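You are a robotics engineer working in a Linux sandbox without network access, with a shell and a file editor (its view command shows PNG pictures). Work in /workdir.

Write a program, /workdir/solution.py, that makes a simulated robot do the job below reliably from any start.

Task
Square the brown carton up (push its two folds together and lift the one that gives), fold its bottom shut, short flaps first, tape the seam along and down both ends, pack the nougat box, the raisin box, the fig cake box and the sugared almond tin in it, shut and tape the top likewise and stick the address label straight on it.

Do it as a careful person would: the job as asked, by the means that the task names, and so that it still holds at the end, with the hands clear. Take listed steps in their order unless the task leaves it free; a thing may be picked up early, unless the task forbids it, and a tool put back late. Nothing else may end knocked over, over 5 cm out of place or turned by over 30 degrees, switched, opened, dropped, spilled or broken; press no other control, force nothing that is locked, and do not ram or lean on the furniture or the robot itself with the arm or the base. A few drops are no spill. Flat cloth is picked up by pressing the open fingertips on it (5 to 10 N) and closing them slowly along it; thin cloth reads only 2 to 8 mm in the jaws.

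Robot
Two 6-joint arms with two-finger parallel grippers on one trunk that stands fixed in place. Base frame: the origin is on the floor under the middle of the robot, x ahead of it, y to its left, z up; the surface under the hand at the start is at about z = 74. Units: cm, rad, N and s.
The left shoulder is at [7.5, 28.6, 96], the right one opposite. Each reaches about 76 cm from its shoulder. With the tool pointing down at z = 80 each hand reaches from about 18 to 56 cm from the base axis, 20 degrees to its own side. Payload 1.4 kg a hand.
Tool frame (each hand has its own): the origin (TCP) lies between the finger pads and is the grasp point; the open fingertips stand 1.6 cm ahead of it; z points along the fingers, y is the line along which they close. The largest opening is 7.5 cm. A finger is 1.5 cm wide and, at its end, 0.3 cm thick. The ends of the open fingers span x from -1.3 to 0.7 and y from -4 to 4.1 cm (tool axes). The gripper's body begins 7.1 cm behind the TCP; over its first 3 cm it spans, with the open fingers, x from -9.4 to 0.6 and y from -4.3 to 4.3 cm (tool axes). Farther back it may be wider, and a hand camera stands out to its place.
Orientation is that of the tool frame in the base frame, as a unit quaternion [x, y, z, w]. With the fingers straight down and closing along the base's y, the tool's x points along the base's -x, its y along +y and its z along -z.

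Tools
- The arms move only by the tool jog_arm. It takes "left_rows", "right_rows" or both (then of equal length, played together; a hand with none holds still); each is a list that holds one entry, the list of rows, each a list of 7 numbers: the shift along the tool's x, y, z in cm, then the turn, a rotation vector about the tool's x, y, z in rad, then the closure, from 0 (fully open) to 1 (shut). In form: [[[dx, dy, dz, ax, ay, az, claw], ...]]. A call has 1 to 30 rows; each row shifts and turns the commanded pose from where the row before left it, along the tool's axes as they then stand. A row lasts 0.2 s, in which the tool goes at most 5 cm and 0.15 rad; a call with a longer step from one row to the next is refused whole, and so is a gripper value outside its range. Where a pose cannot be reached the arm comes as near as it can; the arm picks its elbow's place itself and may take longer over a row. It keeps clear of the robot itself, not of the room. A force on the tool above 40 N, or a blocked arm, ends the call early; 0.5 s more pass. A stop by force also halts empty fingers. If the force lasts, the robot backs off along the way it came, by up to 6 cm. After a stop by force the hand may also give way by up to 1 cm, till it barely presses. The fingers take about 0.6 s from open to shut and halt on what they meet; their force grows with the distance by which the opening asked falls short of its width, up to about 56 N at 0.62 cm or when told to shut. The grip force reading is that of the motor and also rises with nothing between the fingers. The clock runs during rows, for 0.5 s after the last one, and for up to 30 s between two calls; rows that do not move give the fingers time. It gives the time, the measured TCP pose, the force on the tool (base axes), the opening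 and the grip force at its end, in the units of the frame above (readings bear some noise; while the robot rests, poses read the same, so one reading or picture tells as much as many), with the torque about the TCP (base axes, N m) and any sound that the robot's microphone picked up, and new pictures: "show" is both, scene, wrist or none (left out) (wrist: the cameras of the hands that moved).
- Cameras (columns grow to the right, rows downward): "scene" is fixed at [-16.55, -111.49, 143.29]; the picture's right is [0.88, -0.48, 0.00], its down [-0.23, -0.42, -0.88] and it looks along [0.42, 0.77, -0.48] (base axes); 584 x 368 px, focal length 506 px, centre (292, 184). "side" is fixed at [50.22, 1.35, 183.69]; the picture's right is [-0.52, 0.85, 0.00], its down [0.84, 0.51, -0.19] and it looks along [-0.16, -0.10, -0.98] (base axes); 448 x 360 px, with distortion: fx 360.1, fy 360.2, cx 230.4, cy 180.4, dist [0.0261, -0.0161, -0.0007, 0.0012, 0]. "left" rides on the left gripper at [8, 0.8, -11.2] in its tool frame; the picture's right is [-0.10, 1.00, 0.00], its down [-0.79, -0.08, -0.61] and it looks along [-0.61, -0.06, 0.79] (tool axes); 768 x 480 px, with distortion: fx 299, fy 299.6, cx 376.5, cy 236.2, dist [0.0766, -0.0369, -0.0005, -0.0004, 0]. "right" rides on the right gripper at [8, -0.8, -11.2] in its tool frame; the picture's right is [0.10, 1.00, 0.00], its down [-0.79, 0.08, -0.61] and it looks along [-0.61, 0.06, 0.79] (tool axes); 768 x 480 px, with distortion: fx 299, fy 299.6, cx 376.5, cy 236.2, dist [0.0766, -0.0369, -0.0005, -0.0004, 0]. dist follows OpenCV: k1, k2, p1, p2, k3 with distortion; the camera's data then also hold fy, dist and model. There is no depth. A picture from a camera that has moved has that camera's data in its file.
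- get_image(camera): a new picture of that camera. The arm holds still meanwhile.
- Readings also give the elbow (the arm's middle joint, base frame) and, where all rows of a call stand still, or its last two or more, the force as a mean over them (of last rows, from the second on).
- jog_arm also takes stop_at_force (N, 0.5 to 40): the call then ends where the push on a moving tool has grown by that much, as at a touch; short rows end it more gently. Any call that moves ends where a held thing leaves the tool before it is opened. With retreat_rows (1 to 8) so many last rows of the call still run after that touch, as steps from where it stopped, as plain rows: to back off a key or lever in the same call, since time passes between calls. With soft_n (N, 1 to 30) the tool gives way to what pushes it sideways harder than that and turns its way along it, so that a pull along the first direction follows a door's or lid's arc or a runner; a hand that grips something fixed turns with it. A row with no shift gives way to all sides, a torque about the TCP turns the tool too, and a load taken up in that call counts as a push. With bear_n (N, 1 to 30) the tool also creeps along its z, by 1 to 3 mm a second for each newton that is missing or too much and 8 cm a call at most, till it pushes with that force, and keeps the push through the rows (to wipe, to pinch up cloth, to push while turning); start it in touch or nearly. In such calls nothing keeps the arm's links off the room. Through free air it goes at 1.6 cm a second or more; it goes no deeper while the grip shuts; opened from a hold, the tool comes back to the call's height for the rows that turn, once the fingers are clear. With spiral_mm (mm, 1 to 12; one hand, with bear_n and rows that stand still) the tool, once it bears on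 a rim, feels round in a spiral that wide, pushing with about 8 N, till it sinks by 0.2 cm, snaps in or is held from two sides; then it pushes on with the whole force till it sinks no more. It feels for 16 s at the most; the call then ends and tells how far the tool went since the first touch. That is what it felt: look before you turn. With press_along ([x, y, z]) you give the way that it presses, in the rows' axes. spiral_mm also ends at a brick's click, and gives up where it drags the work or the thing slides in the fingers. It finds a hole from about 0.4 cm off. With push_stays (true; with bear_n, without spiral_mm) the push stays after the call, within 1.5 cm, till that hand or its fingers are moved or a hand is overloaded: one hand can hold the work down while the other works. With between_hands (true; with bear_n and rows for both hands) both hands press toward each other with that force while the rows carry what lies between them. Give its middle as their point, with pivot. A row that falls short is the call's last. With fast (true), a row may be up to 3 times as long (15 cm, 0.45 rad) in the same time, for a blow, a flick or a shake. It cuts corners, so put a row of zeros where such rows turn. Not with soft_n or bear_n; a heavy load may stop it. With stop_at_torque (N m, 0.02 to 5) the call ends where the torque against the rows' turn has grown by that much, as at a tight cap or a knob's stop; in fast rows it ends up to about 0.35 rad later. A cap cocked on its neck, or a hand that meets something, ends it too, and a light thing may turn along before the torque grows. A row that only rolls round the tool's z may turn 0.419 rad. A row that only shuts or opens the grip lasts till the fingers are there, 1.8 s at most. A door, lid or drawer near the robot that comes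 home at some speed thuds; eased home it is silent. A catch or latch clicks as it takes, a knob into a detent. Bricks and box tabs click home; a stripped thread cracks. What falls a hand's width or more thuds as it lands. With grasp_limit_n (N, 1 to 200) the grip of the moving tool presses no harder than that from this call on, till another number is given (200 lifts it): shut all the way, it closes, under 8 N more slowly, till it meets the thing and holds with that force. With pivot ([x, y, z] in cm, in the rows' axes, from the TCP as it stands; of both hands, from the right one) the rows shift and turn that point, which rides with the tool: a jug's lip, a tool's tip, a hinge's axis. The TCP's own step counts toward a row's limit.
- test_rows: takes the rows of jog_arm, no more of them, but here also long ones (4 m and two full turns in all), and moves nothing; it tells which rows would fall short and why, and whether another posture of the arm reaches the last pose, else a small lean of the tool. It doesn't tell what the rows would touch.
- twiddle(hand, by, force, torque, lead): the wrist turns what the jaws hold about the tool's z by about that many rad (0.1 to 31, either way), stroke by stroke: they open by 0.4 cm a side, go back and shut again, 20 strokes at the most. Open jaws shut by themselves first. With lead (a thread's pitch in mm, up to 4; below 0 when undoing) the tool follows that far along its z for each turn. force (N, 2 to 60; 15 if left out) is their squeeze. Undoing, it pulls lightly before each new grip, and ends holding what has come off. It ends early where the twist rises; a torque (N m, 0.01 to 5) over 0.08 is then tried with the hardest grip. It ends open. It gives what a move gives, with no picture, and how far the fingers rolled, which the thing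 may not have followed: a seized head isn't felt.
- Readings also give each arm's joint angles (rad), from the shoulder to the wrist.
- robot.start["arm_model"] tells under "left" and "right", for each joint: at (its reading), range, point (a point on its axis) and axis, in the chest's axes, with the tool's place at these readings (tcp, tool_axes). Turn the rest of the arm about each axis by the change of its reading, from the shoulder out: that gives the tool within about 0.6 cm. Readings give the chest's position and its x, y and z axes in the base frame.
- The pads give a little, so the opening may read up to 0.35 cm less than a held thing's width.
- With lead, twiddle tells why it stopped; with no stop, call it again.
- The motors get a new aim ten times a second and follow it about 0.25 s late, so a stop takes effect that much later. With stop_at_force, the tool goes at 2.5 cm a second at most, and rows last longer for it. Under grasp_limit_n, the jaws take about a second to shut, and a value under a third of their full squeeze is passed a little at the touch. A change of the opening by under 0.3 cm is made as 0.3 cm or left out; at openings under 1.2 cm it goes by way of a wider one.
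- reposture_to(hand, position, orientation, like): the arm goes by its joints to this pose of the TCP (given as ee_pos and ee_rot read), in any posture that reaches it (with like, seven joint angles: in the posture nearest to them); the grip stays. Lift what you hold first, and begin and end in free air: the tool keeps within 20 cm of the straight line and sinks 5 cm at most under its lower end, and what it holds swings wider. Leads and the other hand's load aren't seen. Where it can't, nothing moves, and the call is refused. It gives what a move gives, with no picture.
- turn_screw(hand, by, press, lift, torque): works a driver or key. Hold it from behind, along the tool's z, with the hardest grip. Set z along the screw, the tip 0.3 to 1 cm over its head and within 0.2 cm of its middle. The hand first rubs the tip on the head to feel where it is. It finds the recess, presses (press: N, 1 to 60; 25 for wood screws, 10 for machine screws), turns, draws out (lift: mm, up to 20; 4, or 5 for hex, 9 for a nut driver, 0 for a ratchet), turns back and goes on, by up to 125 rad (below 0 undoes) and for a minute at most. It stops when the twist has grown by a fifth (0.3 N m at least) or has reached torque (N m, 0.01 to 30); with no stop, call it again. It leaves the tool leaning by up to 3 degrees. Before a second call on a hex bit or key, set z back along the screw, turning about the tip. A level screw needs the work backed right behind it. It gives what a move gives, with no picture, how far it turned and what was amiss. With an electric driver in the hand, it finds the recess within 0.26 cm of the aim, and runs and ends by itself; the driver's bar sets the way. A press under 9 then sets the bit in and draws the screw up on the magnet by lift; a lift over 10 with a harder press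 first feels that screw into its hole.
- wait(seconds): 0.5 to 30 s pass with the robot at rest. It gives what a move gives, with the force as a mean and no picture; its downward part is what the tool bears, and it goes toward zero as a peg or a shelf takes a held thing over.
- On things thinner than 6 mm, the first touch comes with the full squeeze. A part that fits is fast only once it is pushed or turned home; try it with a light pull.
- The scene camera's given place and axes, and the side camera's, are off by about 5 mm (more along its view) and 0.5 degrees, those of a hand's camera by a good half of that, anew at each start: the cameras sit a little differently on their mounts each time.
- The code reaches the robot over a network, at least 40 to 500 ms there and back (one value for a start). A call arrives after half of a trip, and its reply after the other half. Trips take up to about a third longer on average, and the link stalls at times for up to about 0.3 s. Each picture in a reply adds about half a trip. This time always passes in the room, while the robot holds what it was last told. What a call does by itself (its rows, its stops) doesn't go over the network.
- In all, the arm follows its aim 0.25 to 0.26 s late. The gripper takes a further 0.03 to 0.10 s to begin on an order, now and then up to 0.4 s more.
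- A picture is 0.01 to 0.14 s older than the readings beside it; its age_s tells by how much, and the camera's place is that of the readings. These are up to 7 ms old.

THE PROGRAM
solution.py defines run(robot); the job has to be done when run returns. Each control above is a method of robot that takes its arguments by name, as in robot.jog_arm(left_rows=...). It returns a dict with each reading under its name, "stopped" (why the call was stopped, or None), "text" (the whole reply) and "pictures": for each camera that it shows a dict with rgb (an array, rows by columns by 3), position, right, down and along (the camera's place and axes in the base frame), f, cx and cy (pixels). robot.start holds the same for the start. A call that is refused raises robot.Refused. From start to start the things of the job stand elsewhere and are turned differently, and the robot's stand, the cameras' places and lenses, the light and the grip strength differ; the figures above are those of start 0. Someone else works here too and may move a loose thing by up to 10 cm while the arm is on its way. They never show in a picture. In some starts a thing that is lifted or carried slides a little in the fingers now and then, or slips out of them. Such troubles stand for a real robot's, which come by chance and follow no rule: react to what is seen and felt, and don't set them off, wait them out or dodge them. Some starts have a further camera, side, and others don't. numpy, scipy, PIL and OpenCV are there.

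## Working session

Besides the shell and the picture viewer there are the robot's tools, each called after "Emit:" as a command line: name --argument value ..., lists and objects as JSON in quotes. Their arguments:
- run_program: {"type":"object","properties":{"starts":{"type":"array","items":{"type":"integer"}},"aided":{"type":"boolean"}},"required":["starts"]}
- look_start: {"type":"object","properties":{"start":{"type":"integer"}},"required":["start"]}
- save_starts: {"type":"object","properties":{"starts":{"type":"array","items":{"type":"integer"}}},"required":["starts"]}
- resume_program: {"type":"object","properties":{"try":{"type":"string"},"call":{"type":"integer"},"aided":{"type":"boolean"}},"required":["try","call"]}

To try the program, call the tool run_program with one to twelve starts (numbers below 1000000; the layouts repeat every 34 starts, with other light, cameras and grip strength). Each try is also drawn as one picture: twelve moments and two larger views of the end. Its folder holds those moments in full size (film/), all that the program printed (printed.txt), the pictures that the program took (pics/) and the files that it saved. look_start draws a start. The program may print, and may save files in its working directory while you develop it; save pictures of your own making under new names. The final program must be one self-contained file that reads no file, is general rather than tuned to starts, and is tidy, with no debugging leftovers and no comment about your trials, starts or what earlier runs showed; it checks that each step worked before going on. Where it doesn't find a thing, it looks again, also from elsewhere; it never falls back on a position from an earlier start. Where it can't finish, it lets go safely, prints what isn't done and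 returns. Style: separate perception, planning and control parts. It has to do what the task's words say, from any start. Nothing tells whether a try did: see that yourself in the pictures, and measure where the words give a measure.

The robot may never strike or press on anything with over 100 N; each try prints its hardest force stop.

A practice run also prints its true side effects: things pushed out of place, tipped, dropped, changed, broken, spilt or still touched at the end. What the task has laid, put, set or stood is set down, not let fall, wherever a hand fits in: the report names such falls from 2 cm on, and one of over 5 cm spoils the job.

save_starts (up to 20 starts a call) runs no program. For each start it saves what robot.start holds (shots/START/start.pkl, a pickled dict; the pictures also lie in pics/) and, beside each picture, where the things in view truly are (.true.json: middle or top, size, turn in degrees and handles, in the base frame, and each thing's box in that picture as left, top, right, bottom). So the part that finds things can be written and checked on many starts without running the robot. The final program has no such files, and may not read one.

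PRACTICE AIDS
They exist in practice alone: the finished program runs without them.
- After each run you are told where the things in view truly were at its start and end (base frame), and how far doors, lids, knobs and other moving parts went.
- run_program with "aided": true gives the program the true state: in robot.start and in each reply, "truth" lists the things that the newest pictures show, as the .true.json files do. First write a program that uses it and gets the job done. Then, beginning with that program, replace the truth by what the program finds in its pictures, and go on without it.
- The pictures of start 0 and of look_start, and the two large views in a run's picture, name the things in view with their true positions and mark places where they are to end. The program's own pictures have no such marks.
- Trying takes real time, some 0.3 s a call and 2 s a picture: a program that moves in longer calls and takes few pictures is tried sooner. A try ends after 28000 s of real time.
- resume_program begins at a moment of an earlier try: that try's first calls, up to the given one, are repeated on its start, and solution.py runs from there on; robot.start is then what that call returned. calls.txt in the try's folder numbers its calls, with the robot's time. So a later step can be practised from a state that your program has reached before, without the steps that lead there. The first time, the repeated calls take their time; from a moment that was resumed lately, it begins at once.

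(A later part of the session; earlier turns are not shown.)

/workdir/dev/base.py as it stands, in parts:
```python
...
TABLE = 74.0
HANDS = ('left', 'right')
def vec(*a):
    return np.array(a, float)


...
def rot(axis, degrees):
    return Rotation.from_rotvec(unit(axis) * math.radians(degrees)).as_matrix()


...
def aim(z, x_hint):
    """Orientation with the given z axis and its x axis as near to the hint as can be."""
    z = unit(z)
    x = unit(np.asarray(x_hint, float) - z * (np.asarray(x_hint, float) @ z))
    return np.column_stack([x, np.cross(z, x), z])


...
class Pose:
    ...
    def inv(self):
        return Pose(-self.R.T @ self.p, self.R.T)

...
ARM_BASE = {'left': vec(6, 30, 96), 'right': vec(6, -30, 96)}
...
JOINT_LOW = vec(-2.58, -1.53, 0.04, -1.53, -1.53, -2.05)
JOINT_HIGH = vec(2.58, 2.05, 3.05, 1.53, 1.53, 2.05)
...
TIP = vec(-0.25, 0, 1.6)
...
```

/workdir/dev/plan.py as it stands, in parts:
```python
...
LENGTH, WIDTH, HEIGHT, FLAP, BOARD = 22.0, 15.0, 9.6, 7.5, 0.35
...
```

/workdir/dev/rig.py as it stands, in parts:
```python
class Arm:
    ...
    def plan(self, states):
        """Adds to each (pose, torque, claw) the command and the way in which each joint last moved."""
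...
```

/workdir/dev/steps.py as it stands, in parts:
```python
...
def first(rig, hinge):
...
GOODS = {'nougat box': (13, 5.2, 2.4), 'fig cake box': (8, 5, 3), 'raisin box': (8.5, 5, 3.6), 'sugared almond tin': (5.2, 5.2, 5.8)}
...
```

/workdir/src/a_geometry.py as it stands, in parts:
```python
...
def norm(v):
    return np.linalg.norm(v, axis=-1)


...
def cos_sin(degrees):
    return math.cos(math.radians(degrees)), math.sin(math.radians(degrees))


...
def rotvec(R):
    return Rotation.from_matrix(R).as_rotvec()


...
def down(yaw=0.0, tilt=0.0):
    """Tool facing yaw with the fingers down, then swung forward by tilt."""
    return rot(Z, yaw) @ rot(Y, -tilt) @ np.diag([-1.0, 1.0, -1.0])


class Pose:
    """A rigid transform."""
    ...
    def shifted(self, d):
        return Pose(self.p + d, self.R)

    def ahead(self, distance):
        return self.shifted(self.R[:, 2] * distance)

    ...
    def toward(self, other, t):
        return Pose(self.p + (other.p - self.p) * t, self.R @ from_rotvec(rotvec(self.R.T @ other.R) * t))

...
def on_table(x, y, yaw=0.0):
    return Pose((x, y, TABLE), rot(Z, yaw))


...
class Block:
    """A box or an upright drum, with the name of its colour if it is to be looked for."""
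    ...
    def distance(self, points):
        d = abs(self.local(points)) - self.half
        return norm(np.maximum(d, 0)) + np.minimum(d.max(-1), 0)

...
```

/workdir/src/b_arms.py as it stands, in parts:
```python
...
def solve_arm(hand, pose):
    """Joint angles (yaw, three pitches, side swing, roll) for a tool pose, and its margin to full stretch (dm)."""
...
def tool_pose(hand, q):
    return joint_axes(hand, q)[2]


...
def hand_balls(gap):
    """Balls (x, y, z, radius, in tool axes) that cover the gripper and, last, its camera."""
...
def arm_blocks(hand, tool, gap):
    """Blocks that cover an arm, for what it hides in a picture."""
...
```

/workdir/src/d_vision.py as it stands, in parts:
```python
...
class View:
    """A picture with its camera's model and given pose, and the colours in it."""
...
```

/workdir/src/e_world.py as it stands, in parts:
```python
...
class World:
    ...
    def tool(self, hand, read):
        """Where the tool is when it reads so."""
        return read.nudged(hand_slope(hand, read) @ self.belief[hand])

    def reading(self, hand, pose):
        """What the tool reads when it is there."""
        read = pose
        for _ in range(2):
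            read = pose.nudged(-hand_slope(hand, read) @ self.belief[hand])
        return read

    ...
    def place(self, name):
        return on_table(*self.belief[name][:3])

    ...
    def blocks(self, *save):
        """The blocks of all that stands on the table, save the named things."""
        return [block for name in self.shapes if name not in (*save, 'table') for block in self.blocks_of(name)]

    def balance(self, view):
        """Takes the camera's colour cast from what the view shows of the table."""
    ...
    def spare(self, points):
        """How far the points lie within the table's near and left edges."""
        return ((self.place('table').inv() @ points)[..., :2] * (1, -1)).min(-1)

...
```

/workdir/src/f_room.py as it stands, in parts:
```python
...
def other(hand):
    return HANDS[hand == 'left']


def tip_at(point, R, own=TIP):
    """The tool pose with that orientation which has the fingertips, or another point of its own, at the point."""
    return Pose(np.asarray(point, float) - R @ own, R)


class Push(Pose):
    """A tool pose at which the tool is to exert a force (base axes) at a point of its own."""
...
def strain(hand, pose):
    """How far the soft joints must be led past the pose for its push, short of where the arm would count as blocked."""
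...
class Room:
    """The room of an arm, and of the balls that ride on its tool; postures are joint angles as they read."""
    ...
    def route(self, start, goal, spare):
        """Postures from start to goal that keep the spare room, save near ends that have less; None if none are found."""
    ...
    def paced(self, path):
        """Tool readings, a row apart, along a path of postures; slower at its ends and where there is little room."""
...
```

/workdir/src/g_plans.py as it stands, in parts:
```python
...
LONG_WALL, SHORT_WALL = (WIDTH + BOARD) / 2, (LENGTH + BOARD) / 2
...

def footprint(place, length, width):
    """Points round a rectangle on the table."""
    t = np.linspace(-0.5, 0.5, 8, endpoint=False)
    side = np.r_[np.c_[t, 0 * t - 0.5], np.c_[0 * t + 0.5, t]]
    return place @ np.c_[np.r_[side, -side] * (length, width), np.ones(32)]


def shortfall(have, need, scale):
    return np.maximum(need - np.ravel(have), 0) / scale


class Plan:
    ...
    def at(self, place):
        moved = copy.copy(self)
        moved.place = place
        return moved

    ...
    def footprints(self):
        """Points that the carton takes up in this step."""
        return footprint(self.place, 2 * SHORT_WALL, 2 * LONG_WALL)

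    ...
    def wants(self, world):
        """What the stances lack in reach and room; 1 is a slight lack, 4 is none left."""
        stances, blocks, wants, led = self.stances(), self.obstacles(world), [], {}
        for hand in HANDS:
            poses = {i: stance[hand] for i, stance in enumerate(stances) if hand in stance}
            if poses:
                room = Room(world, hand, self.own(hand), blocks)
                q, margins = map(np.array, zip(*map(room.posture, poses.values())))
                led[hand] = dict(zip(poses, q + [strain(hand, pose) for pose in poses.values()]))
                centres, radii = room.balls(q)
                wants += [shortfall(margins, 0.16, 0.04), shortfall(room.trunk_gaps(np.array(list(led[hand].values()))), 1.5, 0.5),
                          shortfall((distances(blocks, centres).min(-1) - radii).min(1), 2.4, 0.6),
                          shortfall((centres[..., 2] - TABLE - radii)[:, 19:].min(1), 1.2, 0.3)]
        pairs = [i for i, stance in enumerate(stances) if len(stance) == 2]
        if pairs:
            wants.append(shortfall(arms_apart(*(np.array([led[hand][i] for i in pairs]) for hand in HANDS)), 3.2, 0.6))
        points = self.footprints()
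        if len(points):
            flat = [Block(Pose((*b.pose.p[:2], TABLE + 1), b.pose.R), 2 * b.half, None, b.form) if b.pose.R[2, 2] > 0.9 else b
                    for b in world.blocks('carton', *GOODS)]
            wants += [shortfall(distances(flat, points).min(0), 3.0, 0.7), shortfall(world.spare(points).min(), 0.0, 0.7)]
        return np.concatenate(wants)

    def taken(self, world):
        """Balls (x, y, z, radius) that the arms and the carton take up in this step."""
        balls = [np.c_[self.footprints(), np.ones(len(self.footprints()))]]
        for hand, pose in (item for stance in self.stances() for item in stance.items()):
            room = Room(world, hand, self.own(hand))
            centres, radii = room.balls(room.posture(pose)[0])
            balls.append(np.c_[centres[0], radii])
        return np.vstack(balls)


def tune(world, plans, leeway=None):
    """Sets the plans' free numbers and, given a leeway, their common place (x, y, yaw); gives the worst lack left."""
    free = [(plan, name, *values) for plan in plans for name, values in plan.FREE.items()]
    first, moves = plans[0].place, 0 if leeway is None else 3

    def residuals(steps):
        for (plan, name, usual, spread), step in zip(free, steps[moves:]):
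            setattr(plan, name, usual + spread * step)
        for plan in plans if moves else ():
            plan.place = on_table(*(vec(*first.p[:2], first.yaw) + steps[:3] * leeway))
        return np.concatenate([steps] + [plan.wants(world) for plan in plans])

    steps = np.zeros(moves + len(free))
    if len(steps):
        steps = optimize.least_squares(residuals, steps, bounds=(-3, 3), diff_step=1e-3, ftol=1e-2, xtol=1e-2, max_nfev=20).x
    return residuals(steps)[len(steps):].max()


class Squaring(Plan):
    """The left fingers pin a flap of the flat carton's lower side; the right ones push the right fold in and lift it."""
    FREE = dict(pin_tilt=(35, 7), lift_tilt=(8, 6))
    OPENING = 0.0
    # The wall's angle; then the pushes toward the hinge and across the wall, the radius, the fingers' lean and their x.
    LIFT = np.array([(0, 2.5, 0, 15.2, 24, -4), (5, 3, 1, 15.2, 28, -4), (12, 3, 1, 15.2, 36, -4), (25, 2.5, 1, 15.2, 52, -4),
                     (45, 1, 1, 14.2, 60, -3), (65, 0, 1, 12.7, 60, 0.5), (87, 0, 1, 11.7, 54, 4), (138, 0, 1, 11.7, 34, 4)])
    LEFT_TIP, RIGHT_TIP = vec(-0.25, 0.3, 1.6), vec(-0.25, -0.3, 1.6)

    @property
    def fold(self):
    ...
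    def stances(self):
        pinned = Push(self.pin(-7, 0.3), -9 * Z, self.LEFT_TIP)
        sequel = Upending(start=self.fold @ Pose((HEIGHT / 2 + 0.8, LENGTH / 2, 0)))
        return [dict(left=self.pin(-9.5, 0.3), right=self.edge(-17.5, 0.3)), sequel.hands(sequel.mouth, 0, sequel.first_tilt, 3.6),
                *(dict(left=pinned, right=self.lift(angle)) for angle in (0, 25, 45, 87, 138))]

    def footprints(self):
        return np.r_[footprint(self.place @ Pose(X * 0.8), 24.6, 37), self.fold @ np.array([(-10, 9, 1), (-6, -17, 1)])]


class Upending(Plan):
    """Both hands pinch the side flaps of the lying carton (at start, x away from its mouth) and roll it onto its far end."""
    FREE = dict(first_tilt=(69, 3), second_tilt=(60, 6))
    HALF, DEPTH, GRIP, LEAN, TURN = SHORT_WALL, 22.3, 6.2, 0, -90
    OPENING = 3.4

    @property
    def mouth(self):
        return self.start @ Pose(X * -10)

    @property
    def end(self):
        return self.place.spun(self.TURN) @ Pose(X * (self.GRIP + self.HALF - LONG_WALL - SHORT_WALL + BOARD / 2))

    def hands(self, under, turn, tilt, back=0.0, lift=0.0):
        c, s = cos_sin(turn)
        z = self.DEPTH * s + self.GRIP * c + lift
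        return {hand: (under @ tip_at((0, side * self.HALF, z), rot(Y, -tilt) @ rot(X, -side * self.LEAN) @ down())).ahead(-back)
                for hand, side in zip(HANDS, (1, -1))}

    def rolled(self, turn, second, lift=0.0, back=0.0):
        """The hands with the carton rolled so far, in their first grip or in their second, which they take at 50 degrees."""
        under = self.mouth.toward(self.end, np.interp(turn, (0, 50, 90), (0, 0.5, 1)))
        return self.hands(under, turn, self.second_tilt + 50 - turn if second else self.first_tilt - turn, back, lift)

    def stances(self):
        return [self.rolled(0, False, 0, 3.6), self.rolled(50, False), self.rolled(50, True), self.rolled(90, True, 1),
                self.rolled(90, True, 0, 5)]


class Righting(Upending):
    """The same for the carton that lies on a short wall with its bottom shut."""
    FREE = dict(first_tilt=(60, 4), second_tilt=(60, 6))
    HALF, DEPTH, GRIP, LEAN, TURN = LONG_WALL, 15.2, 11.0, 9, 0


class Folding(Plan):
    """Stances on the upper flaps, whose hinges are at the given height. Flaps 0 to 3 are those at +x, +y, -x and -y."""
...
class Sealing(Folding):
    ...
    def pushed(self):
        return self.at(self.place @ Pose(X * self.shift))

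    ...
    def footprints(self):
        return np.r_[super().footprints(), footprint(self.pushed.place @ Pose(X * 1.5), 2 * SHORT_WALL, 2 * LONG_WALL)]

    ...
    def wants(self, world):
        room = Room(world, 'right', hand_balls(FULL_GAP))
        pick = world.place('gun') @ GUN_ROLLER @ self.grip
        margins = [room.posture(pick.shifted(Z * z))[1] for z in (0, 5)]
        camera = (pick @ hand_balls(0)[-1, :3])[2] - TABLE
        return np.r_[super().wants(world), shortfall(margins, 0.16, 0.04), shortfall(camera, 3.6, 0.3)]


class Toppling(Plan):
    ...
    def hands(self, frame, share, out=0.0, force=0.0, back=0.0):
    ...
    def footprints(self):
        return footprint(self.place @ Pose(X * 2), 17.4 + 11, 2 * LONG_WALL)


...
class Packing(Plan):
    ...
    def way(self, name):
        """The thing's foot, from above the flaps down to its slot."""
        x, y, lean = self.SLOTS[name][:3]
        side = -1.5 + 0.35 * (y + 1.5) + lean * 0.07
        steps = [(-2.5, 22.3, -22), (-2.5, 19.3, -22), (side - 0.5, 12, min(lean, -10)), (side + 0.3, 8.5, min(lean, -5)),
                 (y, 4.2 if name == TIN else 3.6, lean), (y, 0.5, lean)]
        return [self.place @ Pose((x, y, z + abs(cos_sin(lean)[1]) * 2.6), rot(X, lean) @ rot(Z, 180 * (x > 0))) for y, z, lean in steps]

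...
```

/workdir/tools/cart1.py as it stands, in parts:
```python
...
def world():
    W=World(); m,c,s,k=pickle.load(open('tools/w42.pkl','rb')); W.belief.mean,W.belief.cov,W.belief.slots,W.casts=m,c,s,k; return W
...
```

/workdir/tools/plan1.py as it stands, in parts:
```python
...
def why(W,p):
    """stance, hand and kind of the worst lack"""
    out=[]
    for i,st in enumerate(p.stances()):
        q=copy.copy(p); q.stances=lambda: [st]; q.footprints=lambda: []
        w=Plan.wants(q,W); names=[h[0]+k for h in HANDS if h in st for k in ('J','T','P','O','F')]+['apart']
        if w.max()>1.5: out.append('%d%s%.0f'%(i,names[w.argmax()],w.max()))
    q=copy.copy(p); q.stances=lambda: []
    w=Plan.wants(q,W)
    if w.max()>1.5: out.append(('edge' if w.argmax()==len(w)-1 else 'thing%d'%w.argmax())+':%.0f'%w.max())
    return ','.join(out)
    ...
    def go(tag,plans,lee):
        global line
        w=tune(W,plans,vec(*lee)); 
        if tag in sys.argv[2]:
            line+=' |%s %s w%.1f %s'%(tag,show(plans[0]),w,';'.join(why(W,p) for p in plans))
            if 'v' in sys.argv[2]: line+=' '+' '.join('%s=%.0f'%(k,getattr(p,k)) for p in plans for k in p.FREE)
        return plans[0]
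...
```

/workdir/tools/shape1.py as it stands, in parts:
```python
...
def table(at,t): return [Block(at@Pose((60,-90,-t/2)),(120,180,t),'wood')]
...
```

```bash
cd /workdir; python3 - <<'E'
import re
p='src/g_plans.py'; s=open(p).read()
a=s.index('def footprint(place'); b=s.index('def shortfall')
s=s[:a]+'''def footprint(place, length=LENGTH + 2 * BOARD, width=WIDTH + 2 * BOARD):
    """The room over a rectangle on the table."""
    return Block(place, (length, width, 200))


def rim(blocks):
    """Points along the blocks' edges."""
    t = np.linspace(0, 1, 6)[:, None, None]
    return np.vstack([b.pose @ ((b.form[2][:, 0] * t + b.form[2][:, 1] * (1 - t)) * b.half).reshape(-1, 3) for b in blocks])


'''+s[b:]
s=s.replace('''        """Points that the carton takes up in this step."""
        return footprint(self.place, 2 * SHORT_WALL, 2 * LONG_WALL)''','''        """The room that the carton takes up in this step."""
        return [footprint(self.place)]''')
a=s.index('        points = self.footprints()\n'); b=s.index('        return np.concatenate(wants)')
s=s[:a]+'''        low = rim(world.blocks('carton', *GOODS))
        for block in self.footprints():
            wants += [shortfall(block.distance(low[low[:, 2] < TABLE + 9]).min(), 3.0, 0.7),
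                      shortfall(world.spare(rim([block])).min(), 0.0, 0.7)]
'''+s[b:]
s=s.replace('''that the arms and the carton take up in this step."""
        balls = [np.c_[self.footprints(), np.ones(len(self.footprints()))]]''','''that the arms take up in this step."""
        balls = []''')
s=s.replace("return np.r_[footprint(self.place @ Pose(X * 0.8), 24.6, 37), self.fold @ np.array([(-10, 9, 1), (-6, -17, 1)])]","return [footprint(self.place @ Pose(X * 0.4), 25.4, 37), footprint(self.fold @ Pose((-9, 9, 0)), 3, 3)]")
s=s.replace("return np.r_[super().footprints(), footprint(self.pushed.place @ Pose(X * 1.5), 2 * SHORT_WALL, 2 * LONG_WALL)]","return [footprint(self.place), footprint(self.pushed.place @ Pose(X * 1.5))]")
s=s.replace("return footprint(self.place @ Pose(X * 2), 17.4 + 11, 2 * LONG_WALL)","return [footprint(self.place @ Pose(X * -3.6), 17.4), footprint(self.place @ Pose(X * 4), 20)]")
s=s.replace('''    if len(steps):
        steps =''','''    if moves:
        starts = [np.r_[x, y, steps[2:]] for x in (-1, 0, 1) for y in (-2, -1, 0, 1)]
        steps = min(starts, key=lambda start: norm(residuals(start)))
    if len(steps):
        steps =''').replace("diff_step=1e-3, ","")
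open(p,'w').write(s)
p='tools/plan1.py'; s=open(p).read()
s=s.replace("('edge' if w.argmax()==len(w)-1 else 'thing%d'%w.argmax())","('edge' if w.argmax()%2 else 'thing')")
open(p,'w').write(s)
E
python3 tools/plan1.py "range(34)" SABTRPab | sed 's/ w0\.[0-9] ;\? */ /g'
```

```text
 0 |S 51 -14  -2 |A 40  -5  62 |B 45 -11  -0 |T 49  -4   0 |R 44  -5   9 |P 39  -5  55 |a 42  -6  62 |b 48  -8   1 3s
 1 |S 50 -14  -2 |A 42  -4  64 |B 46 -11   0 |T 49  -4   0 |R 44  -4  10 |P 40  -2  55 |a 42  -4  64 |b 49 -11  -2 2s
 2 |S 54 -24 -10 |A 36   0  70 |B 46 -14  -1 |T 50 -14   2 |R 40 -13  10 |P 37   5  62 |a 40 -13  63 w1.1  |b 49 -13  -3 3s
 3 |S 51 -14   4 w1.6 thing:2 |A 41  -4  64 |B 44 -11   1 |T 49  -4   0 |R 44  -5  10 |P 40  -2  55 |a 42  -4  64 |b 48  -6   3 w1.4  3s
 4 |S 50  -9   0 |A 42  -4  64 |B 46 -11   0 |T 49  -4   0 |R 44  -4  10 |P 42  -2  56 |a 42  -4  64 |b 49 -11  -2 2s
 5 |S 51 -13  -1 |A 41  -4  63 |B 46 -11   0 |T 49  -4   0 |R 44  -4  10 |P 39  -4  55 |a 42  -5  63 |b 49 -11  -1 3s
 6 |S 51 -15   0 w1.9 thing:2 |A 42  -4  64 |B 45 -12  -1 |T 49  -6  -0 |R 44  -5  10 |P 40  -2  55 |a 42  -4  64 |b 47 -11  -1 w1.6 thing:2 3s
 7 |S 51 -24 -11 w2.7 1rJ2,thing:3 |A 44 -12  65 w3.9 0rJ3,1lJ3,edge:4;edge:4 |B 47 -15  -3 w1.1  |T 50 -16   7 |R 45 -14   0 w2.4 0rJ2,1lJ2,edge:2 |P 46  21  54 w2.5 thing:2 |a 45 -14  65 w2.3 edge:2 |b 50 -15  -2 w1.1  4s
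 8 |S 49  -8  -0 |A 42  -4  64 |B 46 -11   0 |T 49  -4   0 |R 44  -4  10 |P 40  -2  55 |a 42  -4  64 |b 49 -11  -2 2s
 9 |S 49  -9  -0 |A 42  -3  64 |B 46 -11   0 |T 49  -4   0 |R 44  -4  10 |P 43  -2  56 |a 42  -4  64 |b 49 -11  -2 2s
10 |S 50 -14  -1 w1.5  |A 41  -4  64 |B 43 -11   2 |T 48  -4  -0 w1.0  |R 44  -6   9 |P 40  -3  55 |a 42  -4  63 |b 47 -13  -2 w4.6 1rT2,13rJ2,thing:5 3s
11 |S 50 -15  -4 |A 46  -5  64 |B 46 -11   0 |T 49  -5  -0 |R 47  -6   8 |P 46  -3  50 w2.6 edge:3 |a 46  -5  63 |b 49 -11  -2 2s
12 |S 49 -10  -0 |A 42  -4  64 |B 46 -11   0 |T 49  -4   0 |R 44  -4  10 |P 42  -4  56 |a 42  -4  64 |b 49 -12  -2 2s
13 |S 50  -9   0 |A 42  -4  64 |B 46 -11   0 |T 49  -4   0 |R 44  -4  10 |P 43  -3  56 |a 42  -4  64 |b 49 -11  -1 2s
14 |S 52 -18  -6 |A 47  -5  64 |B 46 -11   0 |T 49  -9  -0 |R 47  -7   7 |P 47  -2  50 w2.7 edge:3 |a 47  -5  63 |b 49 -11  -2 3s
15 |S 52 -18  -7 |A 42  -4  64 |B 46 -11   0 |T 49  -8  -0 |R 44  -5  10 |P 42  -3  56 |a 42  -4  64 |b 49 -11  -2 2s
16 |S 52 -23  -8 w2.6 1rJ2,thing:3 |A 35  -1  68 w1.3 ; |B 45 -14  -3 |T 50 -15   7 |R 37  -8  12 |P 34  -4  55 |a 37   1  73 |b 49 -13  -2 w1.7 thing:2 3s
17 |S 51 -15  -2 |A 42  -3  64 |B 46 -11   0 |T 49  -4  -0 |R 44  -4  10 |P 43  -2  56 |a 42  -4  64 |b 48  -9  -0 2s
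18 |S 52 -18  -6 |A 46  -5  64 |B 46 -11  -0 |T 49  -9  -0 |R 47  -7   8 |P 46  -2  50 w2.4 edge:2 |a 47  -5  63 |b 49 -11  -2 3s
19 |S 53 -25 -11 w1.8 thing:2 |A 38  -3  64 |B 46 -15  -3 |T 50 -17   6 |R 39  -5  12 |P 38  -0  57 |a 39  -1  69 |b 49 -15  -4 3s
20 |S 47  -1 -21 w5.0 thing:5 |A 42  -4  64 w1.5 ; |B 42 -14   3 w5.9 15lT2,16rJ2,thing:6 |T 49   0   1 w2.6 0lT3 |R 43  -2  11 |P 40  -2  55 |a 42  -4  64 |b 47  -1   7 w2.1 1rT2 3s
21 |S 50  -9   0 |A 42  -4  64 |B 46 -11   0 |T 49  -4   0 |R 44  -4  10 |P 40  -2  55 |a 42  -4  64 |b 49 -11  -2 1s
22 |S 49  -9  -0 |A 42  -4  64 |B 46 -11   0 |T 49  -4   0 |R 44  -4  10 |P 40  -2  55 |a 42  -4  64 |b 49 -11  -2 2s
23 |S 46  -9   0 w12.5 1lT4,thing:13 |A 37  -3  64 w4.2 0lT4; |B 45 -18 -10 |T 48 -16   3 w7.0 3lJ2,6lT3,thing:7 |R 39  -5  10 w1.4  |P 40  -2  55 |a 41  -3  66 |b 49 -19  -8 w1.1  3s
24 |S 52 -17  -5 |A 46  -3  66 |B 46 -13  -1 w6.2  |T 49  -7  -0 |R 47  -4   9 |P 46   1  68 |a 47  -4  64 |b 49 -10   0 w6.2  3s
25 |S 49  -9  -0 |A 42  -4  64 |B 46 -11   0 |T 49  -4   0 |R 44  -4  10 |P 40  -2  55 |a 42  -4  64 |b 49 -11  -2 1s
26 |S 48 -12  -4 |A 42  -4  64 |B 45 -11   0 |T 49  -4   0 |R 44  -4  10 |P 40  -3  55 |a 42  -4  64 |b 48  -8   1 2s
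27 |S 49 -19   0 w4.8 1rJ4,thing:5 |A 42  -3  64 w2.3 0rJ2; |B 46 -13  -1 w4.8  |T 49 -12  -3 |R 44  -4  10 |P 42  -4  59 |a 42  -4  64 |b 50 -13   0 w4.8 13rJ2 3s
28 |S 49 -11   5 w4.6 thing:5 |A 46  -2  67 w1.2 ; |B 46 -14  -2 w2.5  |T 48  -8   2 w3.3 6lT2,thing:3 |R 47  -4   9 w1.7 0lT2 |P 47   0  58 |a 47  -3  65 |b 51 -16  -6 w2.5  3s
29 |S 50 -19  -1 w3.3 1rJ3,thing:2 |A 40  -4  65 w1.9 0rJ2; |B 43 -11   2 |T 49 -10  -0 |R 41  -5  11 |P 39  -4  55 |a 43  -6  61 |b 48 -10   0 w1.6 thing:2 3s
30 |S 53 -20  -8 |A 42  -4  64 |B 46 -11   0 |T 49 -10  -0 |R 44  -4  10 |P 42  -3  56 |a 42  -4  64 |b 49 -11  -1 2s
31 |S 50 -14  -2 |A 42  -4  64 |B 45 -11  -0 |T 49  -4   0 |R 44  -4  10 |P 40  -2  55 |a 42  -4  64 |b 48  -8   1 2s
32 |S 50  -9  -0 |A 46  -2  67 |B 46 -11   0 |T 49  -4   0 |R 47  -4   9 |P 47   0  57 |a 46  -3  65 |b 49 -11  -2 2s
33 |S 48 -12  -7 |A 42  -4  64 |B 46 -11   0 |T 49  -4   0 |R 44  -4  10 |P 40  -2  55 |a 42  -4  64 |b 49 -12  -2 2s
```

```bash
cd /workdir; python3 - <<'E'
import re
p='src/g_plans.py'; s=open(p).read()
a=s.index('    steps = np.zeros(moves + len(free))'); b=s.index('class Squaring')
s=s[:a]+'''    grid = [(x, y, 0) for x in (-1.5, -0.7, 0, 0.7) for y in (-2.2, -1.4, -0.7, 0, 0.7, 1.4, 2.2)] if moves else [()]
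    starts = sorted((np.r_[at, np.zeros(len(free))] for at in grid), key=lambda steps: norm(residuals(steps)))
    found = []
    for steps in starts[:5]:
        if len(steps):
            steps = optimize.least_squares(residuals, steps, bounds=(-3, 3), ftol=1e-2, xtol=1e-2, max_nfev=25).x
        found.append(steps)
        if residuals(steps)[len(steps):].max() < 1:
            break
    steps = min(found, key=lambda steps: norm(residuals(steps)))
    return residuals(steps)[len(steps):].max()


'''+s[b:]
s=s.replace('''            wants += [shortfall(block.distance(low[low[:, 2] < TABLE + 9]).min(), 3.0, 0.7),''','''            wants += [shortfall(block.distance(low[low[:, 2] < TABLE + 9]).min(), 2.4, 0.6),''')
s=s.replace('''        return [footprint(self.place @ Pose(X * 0.4), 25.4, 37), footprint(self.fold @ Pose((-9, 9, 0)), 3, 3)]''',
'''        return [footprint(self.place @ Pose((0.4, 3.5, 0)), 24.6, 43), footprint(self.fold @ Pose((-9, 9, 0)), 3, 3)]''')
s=s.replace("FREE = dict(pin_tilt=(35, 7), lift_tilt=(8, 6))","FREE = dict(pin_tilt=(35, 8), lift_tilt=(8, 7), left_tilt=(69, 3), right_tilt=(69, 3))")
s=s.replace("sequel = Upending(start=self.fold @ Pose((HEIGHT / 2 + 0.8, LENGTH / 2, 0)))","sequel = Upending(start=self.fold @ Pose((HEIGHT / 2 + 0.8, LENGTH / 2, 0)), left_tilt=self.left_tilt, right_tilt=self.right_tilt)")
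s=s.replace("sequel.hands(sequel.mouth, 0, sequel.first_tilt, 3.6)","*sequel.first_stances()")
s=s.replace("FREE = dict(first_tilt=(69, 3), second_tilt=(60, 6))","FREE = dict(left_tilt=(69, 3), right_tilt=(69, 3), left_retilt=(60, 6), right_retilt=(60, 4))")
s=s.replace("FREE = dict(first_tilt=(60, 4), second_tilt=(60, 6))","FREE = dict(Upending.FREE, left_tilt=(60, 4), right_tilt=(60, 4))")
a=s.index('    def hands(self, under, turn'); b=s.index('class Righting')
s=s[:a]+'''    def rolled(self, turn, second, lift=0.0, back=0.0):
        """The hands with the carton rolled so far, in their first grip or in their second, which they take at 50 degrees."""
        c, s = cos_sin(turn)
        under = self.mouth.toward(self.end, np.interp(turn, (0, 50, 90), (0, 0.5, 1))) if turn else self.mouth
        tilts = (self.left_retilt + 50, self.right_retilt + 50) if second else (self.left_tilt, self.right_tilt)
        return {hand: (under @ tip_at((0, side * self.HALF, self.DEPTH * s + self.GRIP * c + lift),
                                      rot(Y, turn - tilt) @ rot(X, -side * self.LEAN) @ down())).ahead(-back)
                for hand, side, tilt in zip(HANDS, (1, -1), tilts)}

    def first_stances(self):
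        return [self.rolled(0, False, 0, 3.6)]

    def stances(self):
        return [*self.first_stances(), self.rolled(50, False), self.rolled(50, True), self.rolled(90, True, 1), self.rolled(90, True, 0, 5)]


'''+s[b:]
s=s.replace("        room = Room(world, 'right', hand_balls(FULL_GAP))\n        pick = world.place('gun')","        return super().wants(world)\n        room = Room(world, 'right', hand_balls(FULL_GAP))\n        pick = world.place('gun')")
open(p,'w').write(s)
E
python3 tools/plan1.py "range(34)" SABTRPab | sed 's/ w0\.[0-9] ;\? */ /g' | grep -v "^..\( |. [-0-9 ]*\)* *[0-9]*s$"
```

```text
 0 |S 48 -20 -14 w1.4  |A 41  -5  63 w1.3 ; |B 45 -11  -0 |T 49  -4  -0 |R 44  -5  10 |P 39  -4  55 |a 42  -5  62 |b 48  -8   1 7s
 2 |S 52 -30 -17 w2.4 1rJ2,thing:2 |A 36  -2  69 w1.6 0rJ2; |B 46 -13  -1 |T 50 -14   5 |R 41 -13  10 |P 37   5  61 |a 37   1  73 |b 49 -13  -3 7s
 3 |S 48 -19 -12 w1.5 thing:2 |A 41  -3  64 w1.0 ; |B 44 -11   1 |T 49  -4   0 |R 44  -4  10 |P 40  -2  55 |a 42  -4  64 |b 48  -7   3 w1.0  8s
 6 |S 55 -18  -2 w7.3 0rO4,2rO2,thing:7 |A 42  -4  64 |B 45 -11  -0 |T 49  -5  -0 |R 44  -4  10 |P 40  -2  55 |a 42  -4  64 |b 48  -7   3 5s
 7 |S 52 -31 -21 w2.3 thing:2 |A 44 -12  66 w5.6 0lF5,1lJ6,edge:4;edge:4 |B 47 -14  -2 |T 50 -16   7 |R 46 -15   0 |P 46  21  54 w2.0 edge:2 |a 46 -14  65 w1.8 edge:2 |b 49 -14  -4 8s
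10 |S 48 -19 -12 w2.4 thing:2 |A 41  -4  64 w1.1 ; |B 44 -11   2 |T 49  -4  -0 |R 44  -5  10 |P 40  -2  55 |a 42  -4  64 |b 48  -7   3 w1.3  9s
11 |S 52 -20  -9 |A 46  -4  65 |B 46 -11   0 |T 49  -4  -0 |R 47  -5   8 |P 46  -3  52 w2.4 edge:2 |a 46  -4  63 |b 49 -11  -2 4s
14 |S 51 -15  12 w4.2 1rJ2,thing:4 |A 46   0  70 w1.5 0rJ2; |B 46 -11   0 |T 49  -8  -0 |R 47  -6   9 |P 46   2  69 |a 47  -5  64 |b 49 -11  -2 8s
16 |S 52 -29 -16 w3.6 1rJ3,thing:4 |A 35  -1  68 w1.9 0rJ2; |B 45 -14  -1 |T 50 -14   6 |R 38  -7  13 |P 35  -6  55 |a 37   1  73 |b 50 -13  -1 8s
18 |S 51 -15  12 w4.0 1rJ2,thing:4 |A 46   0  69 w1.6 0rJ2; |B 46 -11  -0 |T 49  -8  -0 |R 47  -5   9 |P 46   2  66 |a 47  -5  63 |b 49 -11  -2 9s
19 |S 52 -30 -18 w2.8 1rJ2,thing:3 |A 39  -2  65 w1.8 0rJ2; |B 46 -15  -3 |T 50 -16   6 |R 40  -5  11 |P 38  -0  56 |a 40  -2  68 |b 49 -15  -4 7s
20 |S 46  -7  -7 w6.7 1rT5,thing:7 |A 42  -4  64 w4.8 0rT5; |B 43  -3  10 |T 49  -0   1 |R 42  -4  10 |P 40  -2  55 |a 42  -4  64 |b 47  -2   7 w1.9 1rT2 10s
23 |S 48  14 -10 w9.0 1lJ2,thing:9 |A 41  -3  64 w1.8 0lJ2; |B 45 -18  -9 |T 49  13   4 |R 40  -5  10 |P 40  -2  55 |a 41  -3  65 |b 49 -19  -8 6s
24 |S 51 -14  13 w2.8 thing:3 |A 46  -1  67 w1.4 ; |B 46 -11  -0 |T 49  -7  -0 |R 47  -4   9 |P 47  -1  52 w1.0  |a 47  -3  65 |b 49 -11  -2 7s
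26 |S 50 -17  -8 w3.1 thing:3 |A 42  -4  64 |B 46 -11   0 |T 49  -4  -0 |R 44  -4  10 |P 40  -2  55 |a 42  -4  64 |b 48  -8   1 4s
27 |S 47 -10   6 w6.7 1lT5,thing:7 |A 42  -3  64 w4.7 0lT5; |B 46 -12  -1 |T 49 -12  -2 |R 44  -4  10 |P 43  -3  56 |a 42  -4  64 |b 49 -12  -2 6s
28 |S 49  14 -12 w1.7 edge:2 |A 46  -2  67 |B 46 -14  -1 |T 49 -12   2 w1.0  |R 47  -4   9 |P 47   0  57 |a 47  -3  65 |b 49 -15  -4 5s
29 |S 51 -24  -6 w3.7 1rJ3,thing:4 |A 40  -3  65 w2.0 0rJ2; |B 44 -12   1 |T 49  -9  -0 |R 42  -4  10 |P 40  -3  55 |a 42  -6  62 |b 48  -9   0 w1.3  10s
30 |S 47 -10   2 w4.3 1lT3,thing:4 |A 42  -4  64 w2.6 0lT3; |B 46 -11   0 |T 49  -9  -0 |R 44  -4  10 |P 42  -3  56 |a 42  -4  64 |b 49 -11  -2 5s
```

```bash
cd /workdir; python3 - <<'E'
import re
p='src/g_plans.py'; s=open(p).read()
s=s.replace('''        low = rim(world.blocks('carton', *GOODS))
        for block in self.footprints():
            wants += [shortfall(block.distance(low[low[:, 2] < TABLE + 9]).min(), 2.4, 0.6),
                      shortfall(world.spare(rim([block])).min(), 0.0, 0.7)]
        return np.concatenate(wants)
''','''        return np.concatenate(wants + [self.crowding(world)])

    def crowding(self, world):
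        """What the carton lacks in room among the things and within the table's edges."""
        low = rim(world.blocks('carton', *GOODS))
        low = low[low[:, 2] < TABLE + 9]
        return shortfall([(block.distance(low).min() - 2.4, world.spare(rim([block])).min()) for block in self.footprints()], 0, 0.6)
''')
a=s.index('    grid = [(x, y, 0)'); b=s.index('    found = []')
s=s[:a]+'''    starts = [np.zeros(moves + len(free))]
    if moves:
        def crowding(at):
            return norm(np.concatenate([at] + [plan.at(place_of(at)).crowding(world) / 2 for plan in plans]))

        grid = [vec(x, y, turn) for x in np.arange(-1.2, 1.3, 0.4) for y in np.arange(-2.8, 2.9, 0.35) for turn in (-1, 0, 1)]
        starts = [np.r_[at, np.zeros(len(free))] for at in sorted(grid, key=crowding)[:40]]
        starts.sort(key=lambda steps: norm(residuals(steps)))
'''+s[b:]
s=s.replace("for steps in starts[:5]:","for steps in starts[:12:3]:")
s=s.replace('''            plan.place = on_table(*(vec(*first.p[:2], first.yaw) + steps[:3] * leeway))''','''            plan.place = place_of(steps[:3])''')
s=s.replace('''    def residuals(steps):''','''    place_of = lambda steps: on_table(*(vec(*first.p[:2], first.yaw) + steps * leeway))

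    def residuals(steps):''')
s=s.replace("footprint(self.place @ Pose((0.4, 3.5, 0)), 24.6, 43)","footprint(self.place @ Pose((0.2, 3.9, 0)), 23, 42.8)")
open(p,'w').write(s)
p='tools/plan1.py'; s=open(p).read()
s=s.replace("    def go(","    if 'g' in sys.argv[2]: W.belief.set('gun',(60,-150,0),(1,1,1))\n    def go(")
open(p,'w').write(s)
E
(python3 tools/plan1.py "range(34)" S >/tmp/a.txt & python3 tools/plan1.py "range(34)" Sg > /tmp/b.txt; wait); paste /tmp/a.txt /tmp/b.txt | awk -F'\t' '{printf "%-52s %s\n",$1,$2}' | grep -v "w0.*w0"
```

```text
 0 |S 50 -21 -12 w1.4  1s                             0 |S 53 -20  -2 w1.1  1s
 2 |S 52 -32 -25 w1.0  1s                             2 |S 52 -32 -25 w1.0  1s
 3 |S 49 -19 -11 w1.5  1s                             3 |S 48 -19 -15 w1.3  1s
 6 |S 47 -20 -16 w1.5 thing:2 1s                      6 |S 48 -20 -15 w1.5 thing:2 1s
 7 |S 52 -32 -24 w1.2  1s                             7 |S 53 -33 -25 w0.7  0s
10 |S 47 -20 -16 w2.0 thing:2 1s                     10 |S 47 -20 -16 w2.0 thing:2 1s
16 |S 50 -31 -22 w2.2 1rJ2,thing:2 1s                16 |S 50 -31 -22 w2.2 1rJ2,thing:2 1s
19 |S 48 -15  14 w9.4 1lT7,thing:9 1s                19 |S 48 -15  14 w9.4 1lT7,thing:9 1s
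20 |S 46  -8 -12 w5.5 1rT4,thing:6 1s                20 |S 46  -8 -12 w5.0 1rT5,thing:5 1s
23 |S 46   9 -24 w4.7 1rT3,thing:5 1s                23 |S 46   9 -24 w4.7 1rT3,thing:5 1s
26 |S 50 -17  -6 w2.7 thing:3 1s                     26 |S 49 -19 -12 w0.7  0s
29 |S 48 -24 -20 w1.8 thing:2 1s                     29 |S 48 -24 -20 w1.8 thing:2 1s
30 |S 48 -10   2 w3.1 1lT2,thing:3 1s                30 |S 48 -10   2 w3.1 1lT2,thing:3 1s
```

```bash
cd /workdir; python3 - <<'E'
p='src/g_plans.py'; s=open(p).read()
a=s.index('    starts = [np.zeros(moves'); b=s.index('class Squaring')
s=s[:a]+'''    starts = np.zeros((1, moves + len(free)))
    if moves and residuals(starts[0]).max() > 2:
        grid = np.array([(x, y, turn) for x in np.arange(-1.2, 1.3, 0.4) for y in np.arange(-2.8, 2.9, 0.35) for turn in (-2, -1, 0, 1)])
        crowded = np.array([max(plan.at(place_of(at)).crowding(world).max() for plan in plans) for at in grid])
        grid = grid[crowded < crowded.min() + 3]
        starts = np.pad(grid[np.random.default_rng(0).permutation(len(grid))[:80]], ((0, 0), (0, len(free))))
        starts = starts[np.argsort([norm(residuals(steps)) for steps in starts])]
    found = []
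    while len(starts) and len(found) < 5:
        steps = starts[0]
        starts = starts[norm(starts - steps) > 1.1]
        if len(steps):
            steps = optimize.least_squares(residuals, steps, bounds=(-3, 3), ftol=1e-2, xtol=1e-2, max_nfev=25).x
        found.append(steps)
        if residuals(steps)[len(steps):].max() < 0.8:
            break
    steps = min(found, key=lambda steps: norm(residuals(steps)))
    return residuals(steps)[len(steps):].max()


'''+s[b:]
open(p,'w').write(s)
E
cat > src/h_rig.py <<'E'


# ======================================================================================================================
# Control: the arms and the cameras
# ======================================================================================================================
class Trouble(Exception):
    """A step has not gone as it should."""


def check(condition, trouble):
    if not condition:
        raise Trouble(trouble)


class Aim:
    """What an arm is asked for in one row: a reading, the joints' lead for its push, and the closure."""

    def __init__(self, pose, lead, claw):
        self.pose, self.lead, self.claw = pose, lead, claw
        self.command, self.drift, self.trim = pose, np.zeros(6), np.zeros(3)


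class Arm:
    """One arm's readings, and the commands that bring its soft, rubbing joints where they are wanted."""

    def __init__(self, hand):
        self.hand, self.aim, self.point = hand, None, TIP
        self.weight, self.weight_at, self.load = 0.0, TIP, np.zeros((0, 4))

    def read(self, reply):
        self.at = Pose(reply[self.hand + '_ee_pos'], Rotation.from_quat(reply[self.hand + '_ee_rot']).as_matrix())
        self.force, self.gap = np.array(reply[self.hand + '_contact_force'], float), reply[self.hand + '_finger_gap']
        if self.aim is None:
            self.aim = Aim(self.at, np.zeros(6), float(np.clip(1 - self.gap / FULL_GAP, 0, 1)))

    def carry(self, weight=0.0, at=TIP, balls=np.zeros((0, 4))):
        self.weight, self.weight_at, self.load = weight, at, balls

    def forget(self):
        """The robot has set its command to where the tool is."""
        self.aim = Aim(self.at, np.zeros(6), self.aim.claw)

    @property
    def error(self):
        """From the fingertips, or the point that works, to where it should be."""
        return self.aim.pose @ self.point - self.at @ self.point

    def command(self, aims):
        """Works out each aim's command, which leads the joints by their friction, the load and the push."""
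        last, q_last = self.aim, solve_arm(self.hand, self.aim.pose)[0]
        for aim_ in aims:
            q = solve_arm(self.hand, aim_.pose)[0]
            aim_.drift = np.clip(last.drift + (q - q_last) / 0.004, -1, 1)
            aim_.trim = last.trim * math.exp(-norm(aim_.pose.p - last.pose.p) / 15)
            friction = vec(0.004, 0.006 + 0.0002 * norm((aim_.pose.p - ARM_BASE[self.hand])[:2]), 0.009, 0.007, 0.008, 0.006)
            lead = friction * aim_.drift + aim_.lead + strain(self.hand, Push(aim_.pose, Z * self.weight, self.weight_at))
            aim_.command = (tool_pose(self.hand, q + lead) @ tool_pose(self.hand, q).inv() @ aim_.pose).shifted(aim_.trim)
            last, q_last = aim_, q
        return aims


class Rig:
    """Both arms and the cameras. Poses are the true ones; the world knows how they read."""

    def __init__(self, robot, world):
        self.robot, self.world, self.heard = robot, world, ''
        self.arms = {hand: Arm(hand) for hand in HANDS}
        self.take(robot.start)
        pictures = robot.start['pictures']
        self.fixed_cameras = [name for name in pictures if name not in HANDS]
        self.mounts = {hand: View(hand, pictures[hand]).pose.inv() @ self.arms[hand].at for hand in HANDS}

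    def take(self, reply):
        if 'left_ee_pos' in reply:
            for arm in self.arms.values():
                arm.read(reply)
        self.heard += str(reply.get('heard') or '')
        return reply

    def call(self, name, **arguments):
        try:
            return self.take(getattr(self.robot, name)(**arguments))
        except self.robot.Refused as refusal:
            raise Trouble(f'the robot refused a call ({refusal})') from None

    def wait(self, seconds):
        self.call('wait', seconds=seconds)

    def view(self, name, picture=None):
        """A new picture of that camera, or a given one, made ready for fitting."""
        view = View(name, picture or self.call('get_image', camera=name)['pictures'][name])
        view.arms = [block for hand in HANDS for block in arm_blocks(hand, self.at(hand), self.arms[hand].gap)]
        if name in HANDS:
            view.tool = view.pose @ self.mounts[name]
            seen_from = view.tool @ self.at(name).inv()
            view.arms = [Block(seen_from @ block.pose, 2 * block.half, None, block.form) for block in view.arms]
        self.world.balance(view)
        return view

    def at(self, hand):
        return self.world.tool(hand, self.arms[hand].at)

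    def goal(self, hand):
        return self.world.tool(hand, self.arms[hand].aim.pose)

    def gap(self, hand):
        return self.arms[hand].gap

    def move(self, left=None, right=None, speed=8.0, rest=1, **options):
        """Follows waypoints: each a pose or push, a closure, or a pair of both. Then rests for some rows."""
        ways = {hand: way if isinstance(way, list) else [way] for hand, way in zip(HANDS, (left, right)) if way is not None}
        tracks = {hand: [self.arms[hand].aim] for hand in ways}
        for i in range(max(map(len, ways.values()))):
            ends = {hand: self.next_aim(hand, tracks[hand][-1], way[i] if i < len(way) else ()) for hand, way in ways.items()}
            count = math.ceil(max(self.rows_between(tracks[hand][-1], end, speed) for hand, end in ends.items()))
            for hand, end in ends.items():
                start = tracks[hand][-1]
                tracks[hand] += [Aim(start.pose.toward(end.pose, t), start.lead + (end.lead - start.lead) * t, end.claw)
                                 for t in np.linspace(0, 1, count + 1)[1:]]
        self.play({hand: track[1:] for hand, track in tracks.items()}, rest, options)

    def both(self, stances, **how):
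        self.move([stance['left'] for stance in stances], [stance['right'] for stance in stances], **how)

    def next_aim(self, hand, last, waypoint):
        pose, lead, claw = last.pose, last.lead, last.claw
        for part in waypoint if isinstance(waypoint, tuple) else (waypoint,):
            if isinstance(part, Pose):
                pose, lead = self.world.reading(hand, part), strain(hand, part)
            else:
                claw = float(part)
        return Aim(pose, lead, claw)

    @staticmethod
    def rows_between(start, end, speed):
        distance, angle = start.pose.gap(end.pose)
        return max(1, 5 * distance / speed - 1e-6, angle / 0.1, abs(end.lead - start.lead).max() / 0.02)

    def play(self, tracks, rest, options):
        """Sends the aims as rows, both hands' together, in calls of 30 at most."""
        tracks = {hand: self.arms[hand].command(track + [copy.copy(track[-1]) for _ in range(rest)]) for hand, track in tracks.items()}
        steps, last = [], {hand: self.arms[hand].aim for hand in tracks}
        for aims in (dict(zip(tracks, row)) for row in zip(*tracks.values())):
            count = math.ceil(max(1, *(np.max(last[hand].command.gap(aims[hand].command) / vec(4.9, 0.148)) for hand in aims)))
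            for t in np.linspace(0, 1, count + 1)[1:]:
                steps.append({hand: copy.copy(aims[hand]) for hand in aims})
                for hand in aims:
                    steps[-1][hand].command = last[hand].command.toward(aims[hand].command, t)
            last = aims
        for part in np.array_split(steps, math.ceil(len(steps) / 30)):
            self.jog(part, options)

    def jog(self, steps, options):
        rows = {}
        for hand in steps[0]:
            aims = [self.arms[hand].aim] + [step[hand] for step in steps]
            changes = [(a.command.inv() @ b.command, b.claw) for a, b in zip(aims, aims[1:])]
            rows[hand + '_rows'] = [[[*map(float, d.p), *map(float, rotvec(d.R)), claw] for d, claw in changes]]
        reply = self.call('jog_arm', **rows, **options)
        for hand, aim_ in steps[-1].items():
            self.arms[hand].aim = aim_
        short = {hand: norm(self.arms[hand].error) for hand in steps[0] if hand + ' hand out of reach' in reply['text']}
        for hand in HANDS if reply['stopped'] else short:
            self.arms[hand].forget()
        check(not reply['stopped'], reply['stopped'])
        check(max(short.values(), default=0) < 2.5, 'a hand fell short of its goal')

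    def grip(self, force, *hands):
        """Shuts the jaws."""
        self.move(**dict.fromkeys(hands, 1), rest=6, grasp_limit_n=force)

    def settle(self, *hands, within=0.15, tries=2):
        """In free air: trims the commands till the tools stand at their goals."""
        for _ in range(tries):
            off = [hand for hand in hands if within < norm(self.arms[hand].error) < 2.2]
            for hand in off:
                self.arms[hand].aim.trim = self.arms[hand].aim.trim + self.arms[hand].error
            if off:
                self.move(**dict.fromkeys(off, ()))

    def reach(self, speed=6.0, **ways):
        """Moves through free air and settles."""
        self.move(**ways, speed=speed)
        self.settle(*ways)

    def track(self, tries=3, within=0.5, speed=6.0, **goals):
        """In touch: goes to the goals and leans the commands on till the tools are there; gives the error left."""
        for _ in range(tries):
            self.move(**goals, speed=speed)
            error = max(norm(self.arms[hand].error) for hand in goals)
            for hand in goals:
                self.arms[hand].aim.trim = self.arms[hand].aim.trim + 0.8 * self.arms[hand].error
            if error < within:
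                break
        return error

    def room(self, hand, gap=None, save=()):
        """The arm's room among the things, save the named ones, and beside the other arm."""
        balls = lambda arm, least: np.r_[hand_balls(max(arm.gap, least)), arm.load]
        idle = Room(self.world, other(hand), balls(self.arms[other(hand)], 0))
        centres, radii = idle.balls(solve_arm(other(hand), self.arms[other(hand)].at)[0])
        return Room(self.world, hand, balls(self.arms[hand], gap or 0), self.world.blocks(*save), (centres[0], radii))

    def travel(self, hand, goal, claw=None, save=()):
        """Goes to the goal by a way that keeps clear of everything."""
        arm = self.arms[hand]
        claw = arm.aim.claw if claw is None else claw
        room = self.room(hand, FULL_GAP * (1 - claw), save)
        read = self.world.reading(hand, goal)
        start, (end, stretch) = solve_arm(hand, arm.aim.pose)[0], solve_arm(hand, read)
        check(min(stretch, *(end - JOINT_LOW), *(JOINT_HIGH - end)) > 0, f'the {hand} hand cannot reach its place')
        path = next(filter(None, (room.route(start, end, spare) for spare in (5, 3, 1.5, 0.6))), None)
        check(path, f'there is no way for the {hand} hand')
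        self.play({hand: [Aim(pose, np.zeros(6), claw) for pose in room.paced(path)]}, 1, {})

    def feel(self, hand, way, reach):
        """Creeps along a line till something holds the tool back, and gives the pose on the line at which it does."""
        arm, start, idle = self.arms[hand], self.goal(hand), self.arms[hand].force
        for gone in np.arange(0.25, reach, 0.25):
            if arm.error @ way < 0.36:
                arm.aim.trim = arm.aim.trim + 0.7 * (arm.error - way * (arm.error @ way))
            self.move(**{hand: start.shifted(way * gone)}, speed=2.5)
            if arm.error @ way > 0.6 or (idle - arm.force) @ way > 3.5:
                return self.goal(hand).shifted(-way * (arm.error @ way))
        raise Trouble(f'the {hand} hand felt nothing')

    def skim(self, hand, way, reach, hover):
        """Touches the table, then creeps along just over it; gives the pose at which an edge stops it, or None."""
        arm = self.arms[hand]
        self.settle(hand)
        idle, gone = arm.force, 0.0
        start = self.feel(hand, -Z, 3.0).shifted(Z * hover)
        self.move(**{hand: [start.shifted(Z * 0.8), start.shifted(Z * 0.15)]}, speed=4)
        for _ in range(math.ceil(reach / 0.3) + 6):
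            load, error = arm.force - idle, start.shifted(way * gone) @ TIP - self.at(hand) @ TIP
            if load[2] > 4 and error[2] > 0.12:
                arm.aim.trim = arm.aim.trim + Z * 0.3
            elif gone > 0.5 and (error @ way > 0.7 or -load @ way > 3.5):
                return start.shifted(way * (gone - error @ way))
            else:
                arm.aim.trim = arm.aim.trim + Z * 0.7 * (error[2] if gone else error[2] + 0.1)
                gone += 0.3
            if gone > reach:
                break
            self.move(**{hand: start.shifted(way * gone)}, speed=2.5)
        return None
E
python3 tools/plan1.py "[19,20,23,30,26]" S
```

```text
19 |S 48 -31 -29 w1.8 1rJ2,thing:2 2s
20 |S 45  -8 -23 w4.6 1rT4,thing:5 1s
23 |S 49 -37 -33 w1.7 1rJ2 1s
30 |S 53 -25 -15 w0.2  1s
26 |S 49 -17  -7 w2.8 thing:3 1s
```

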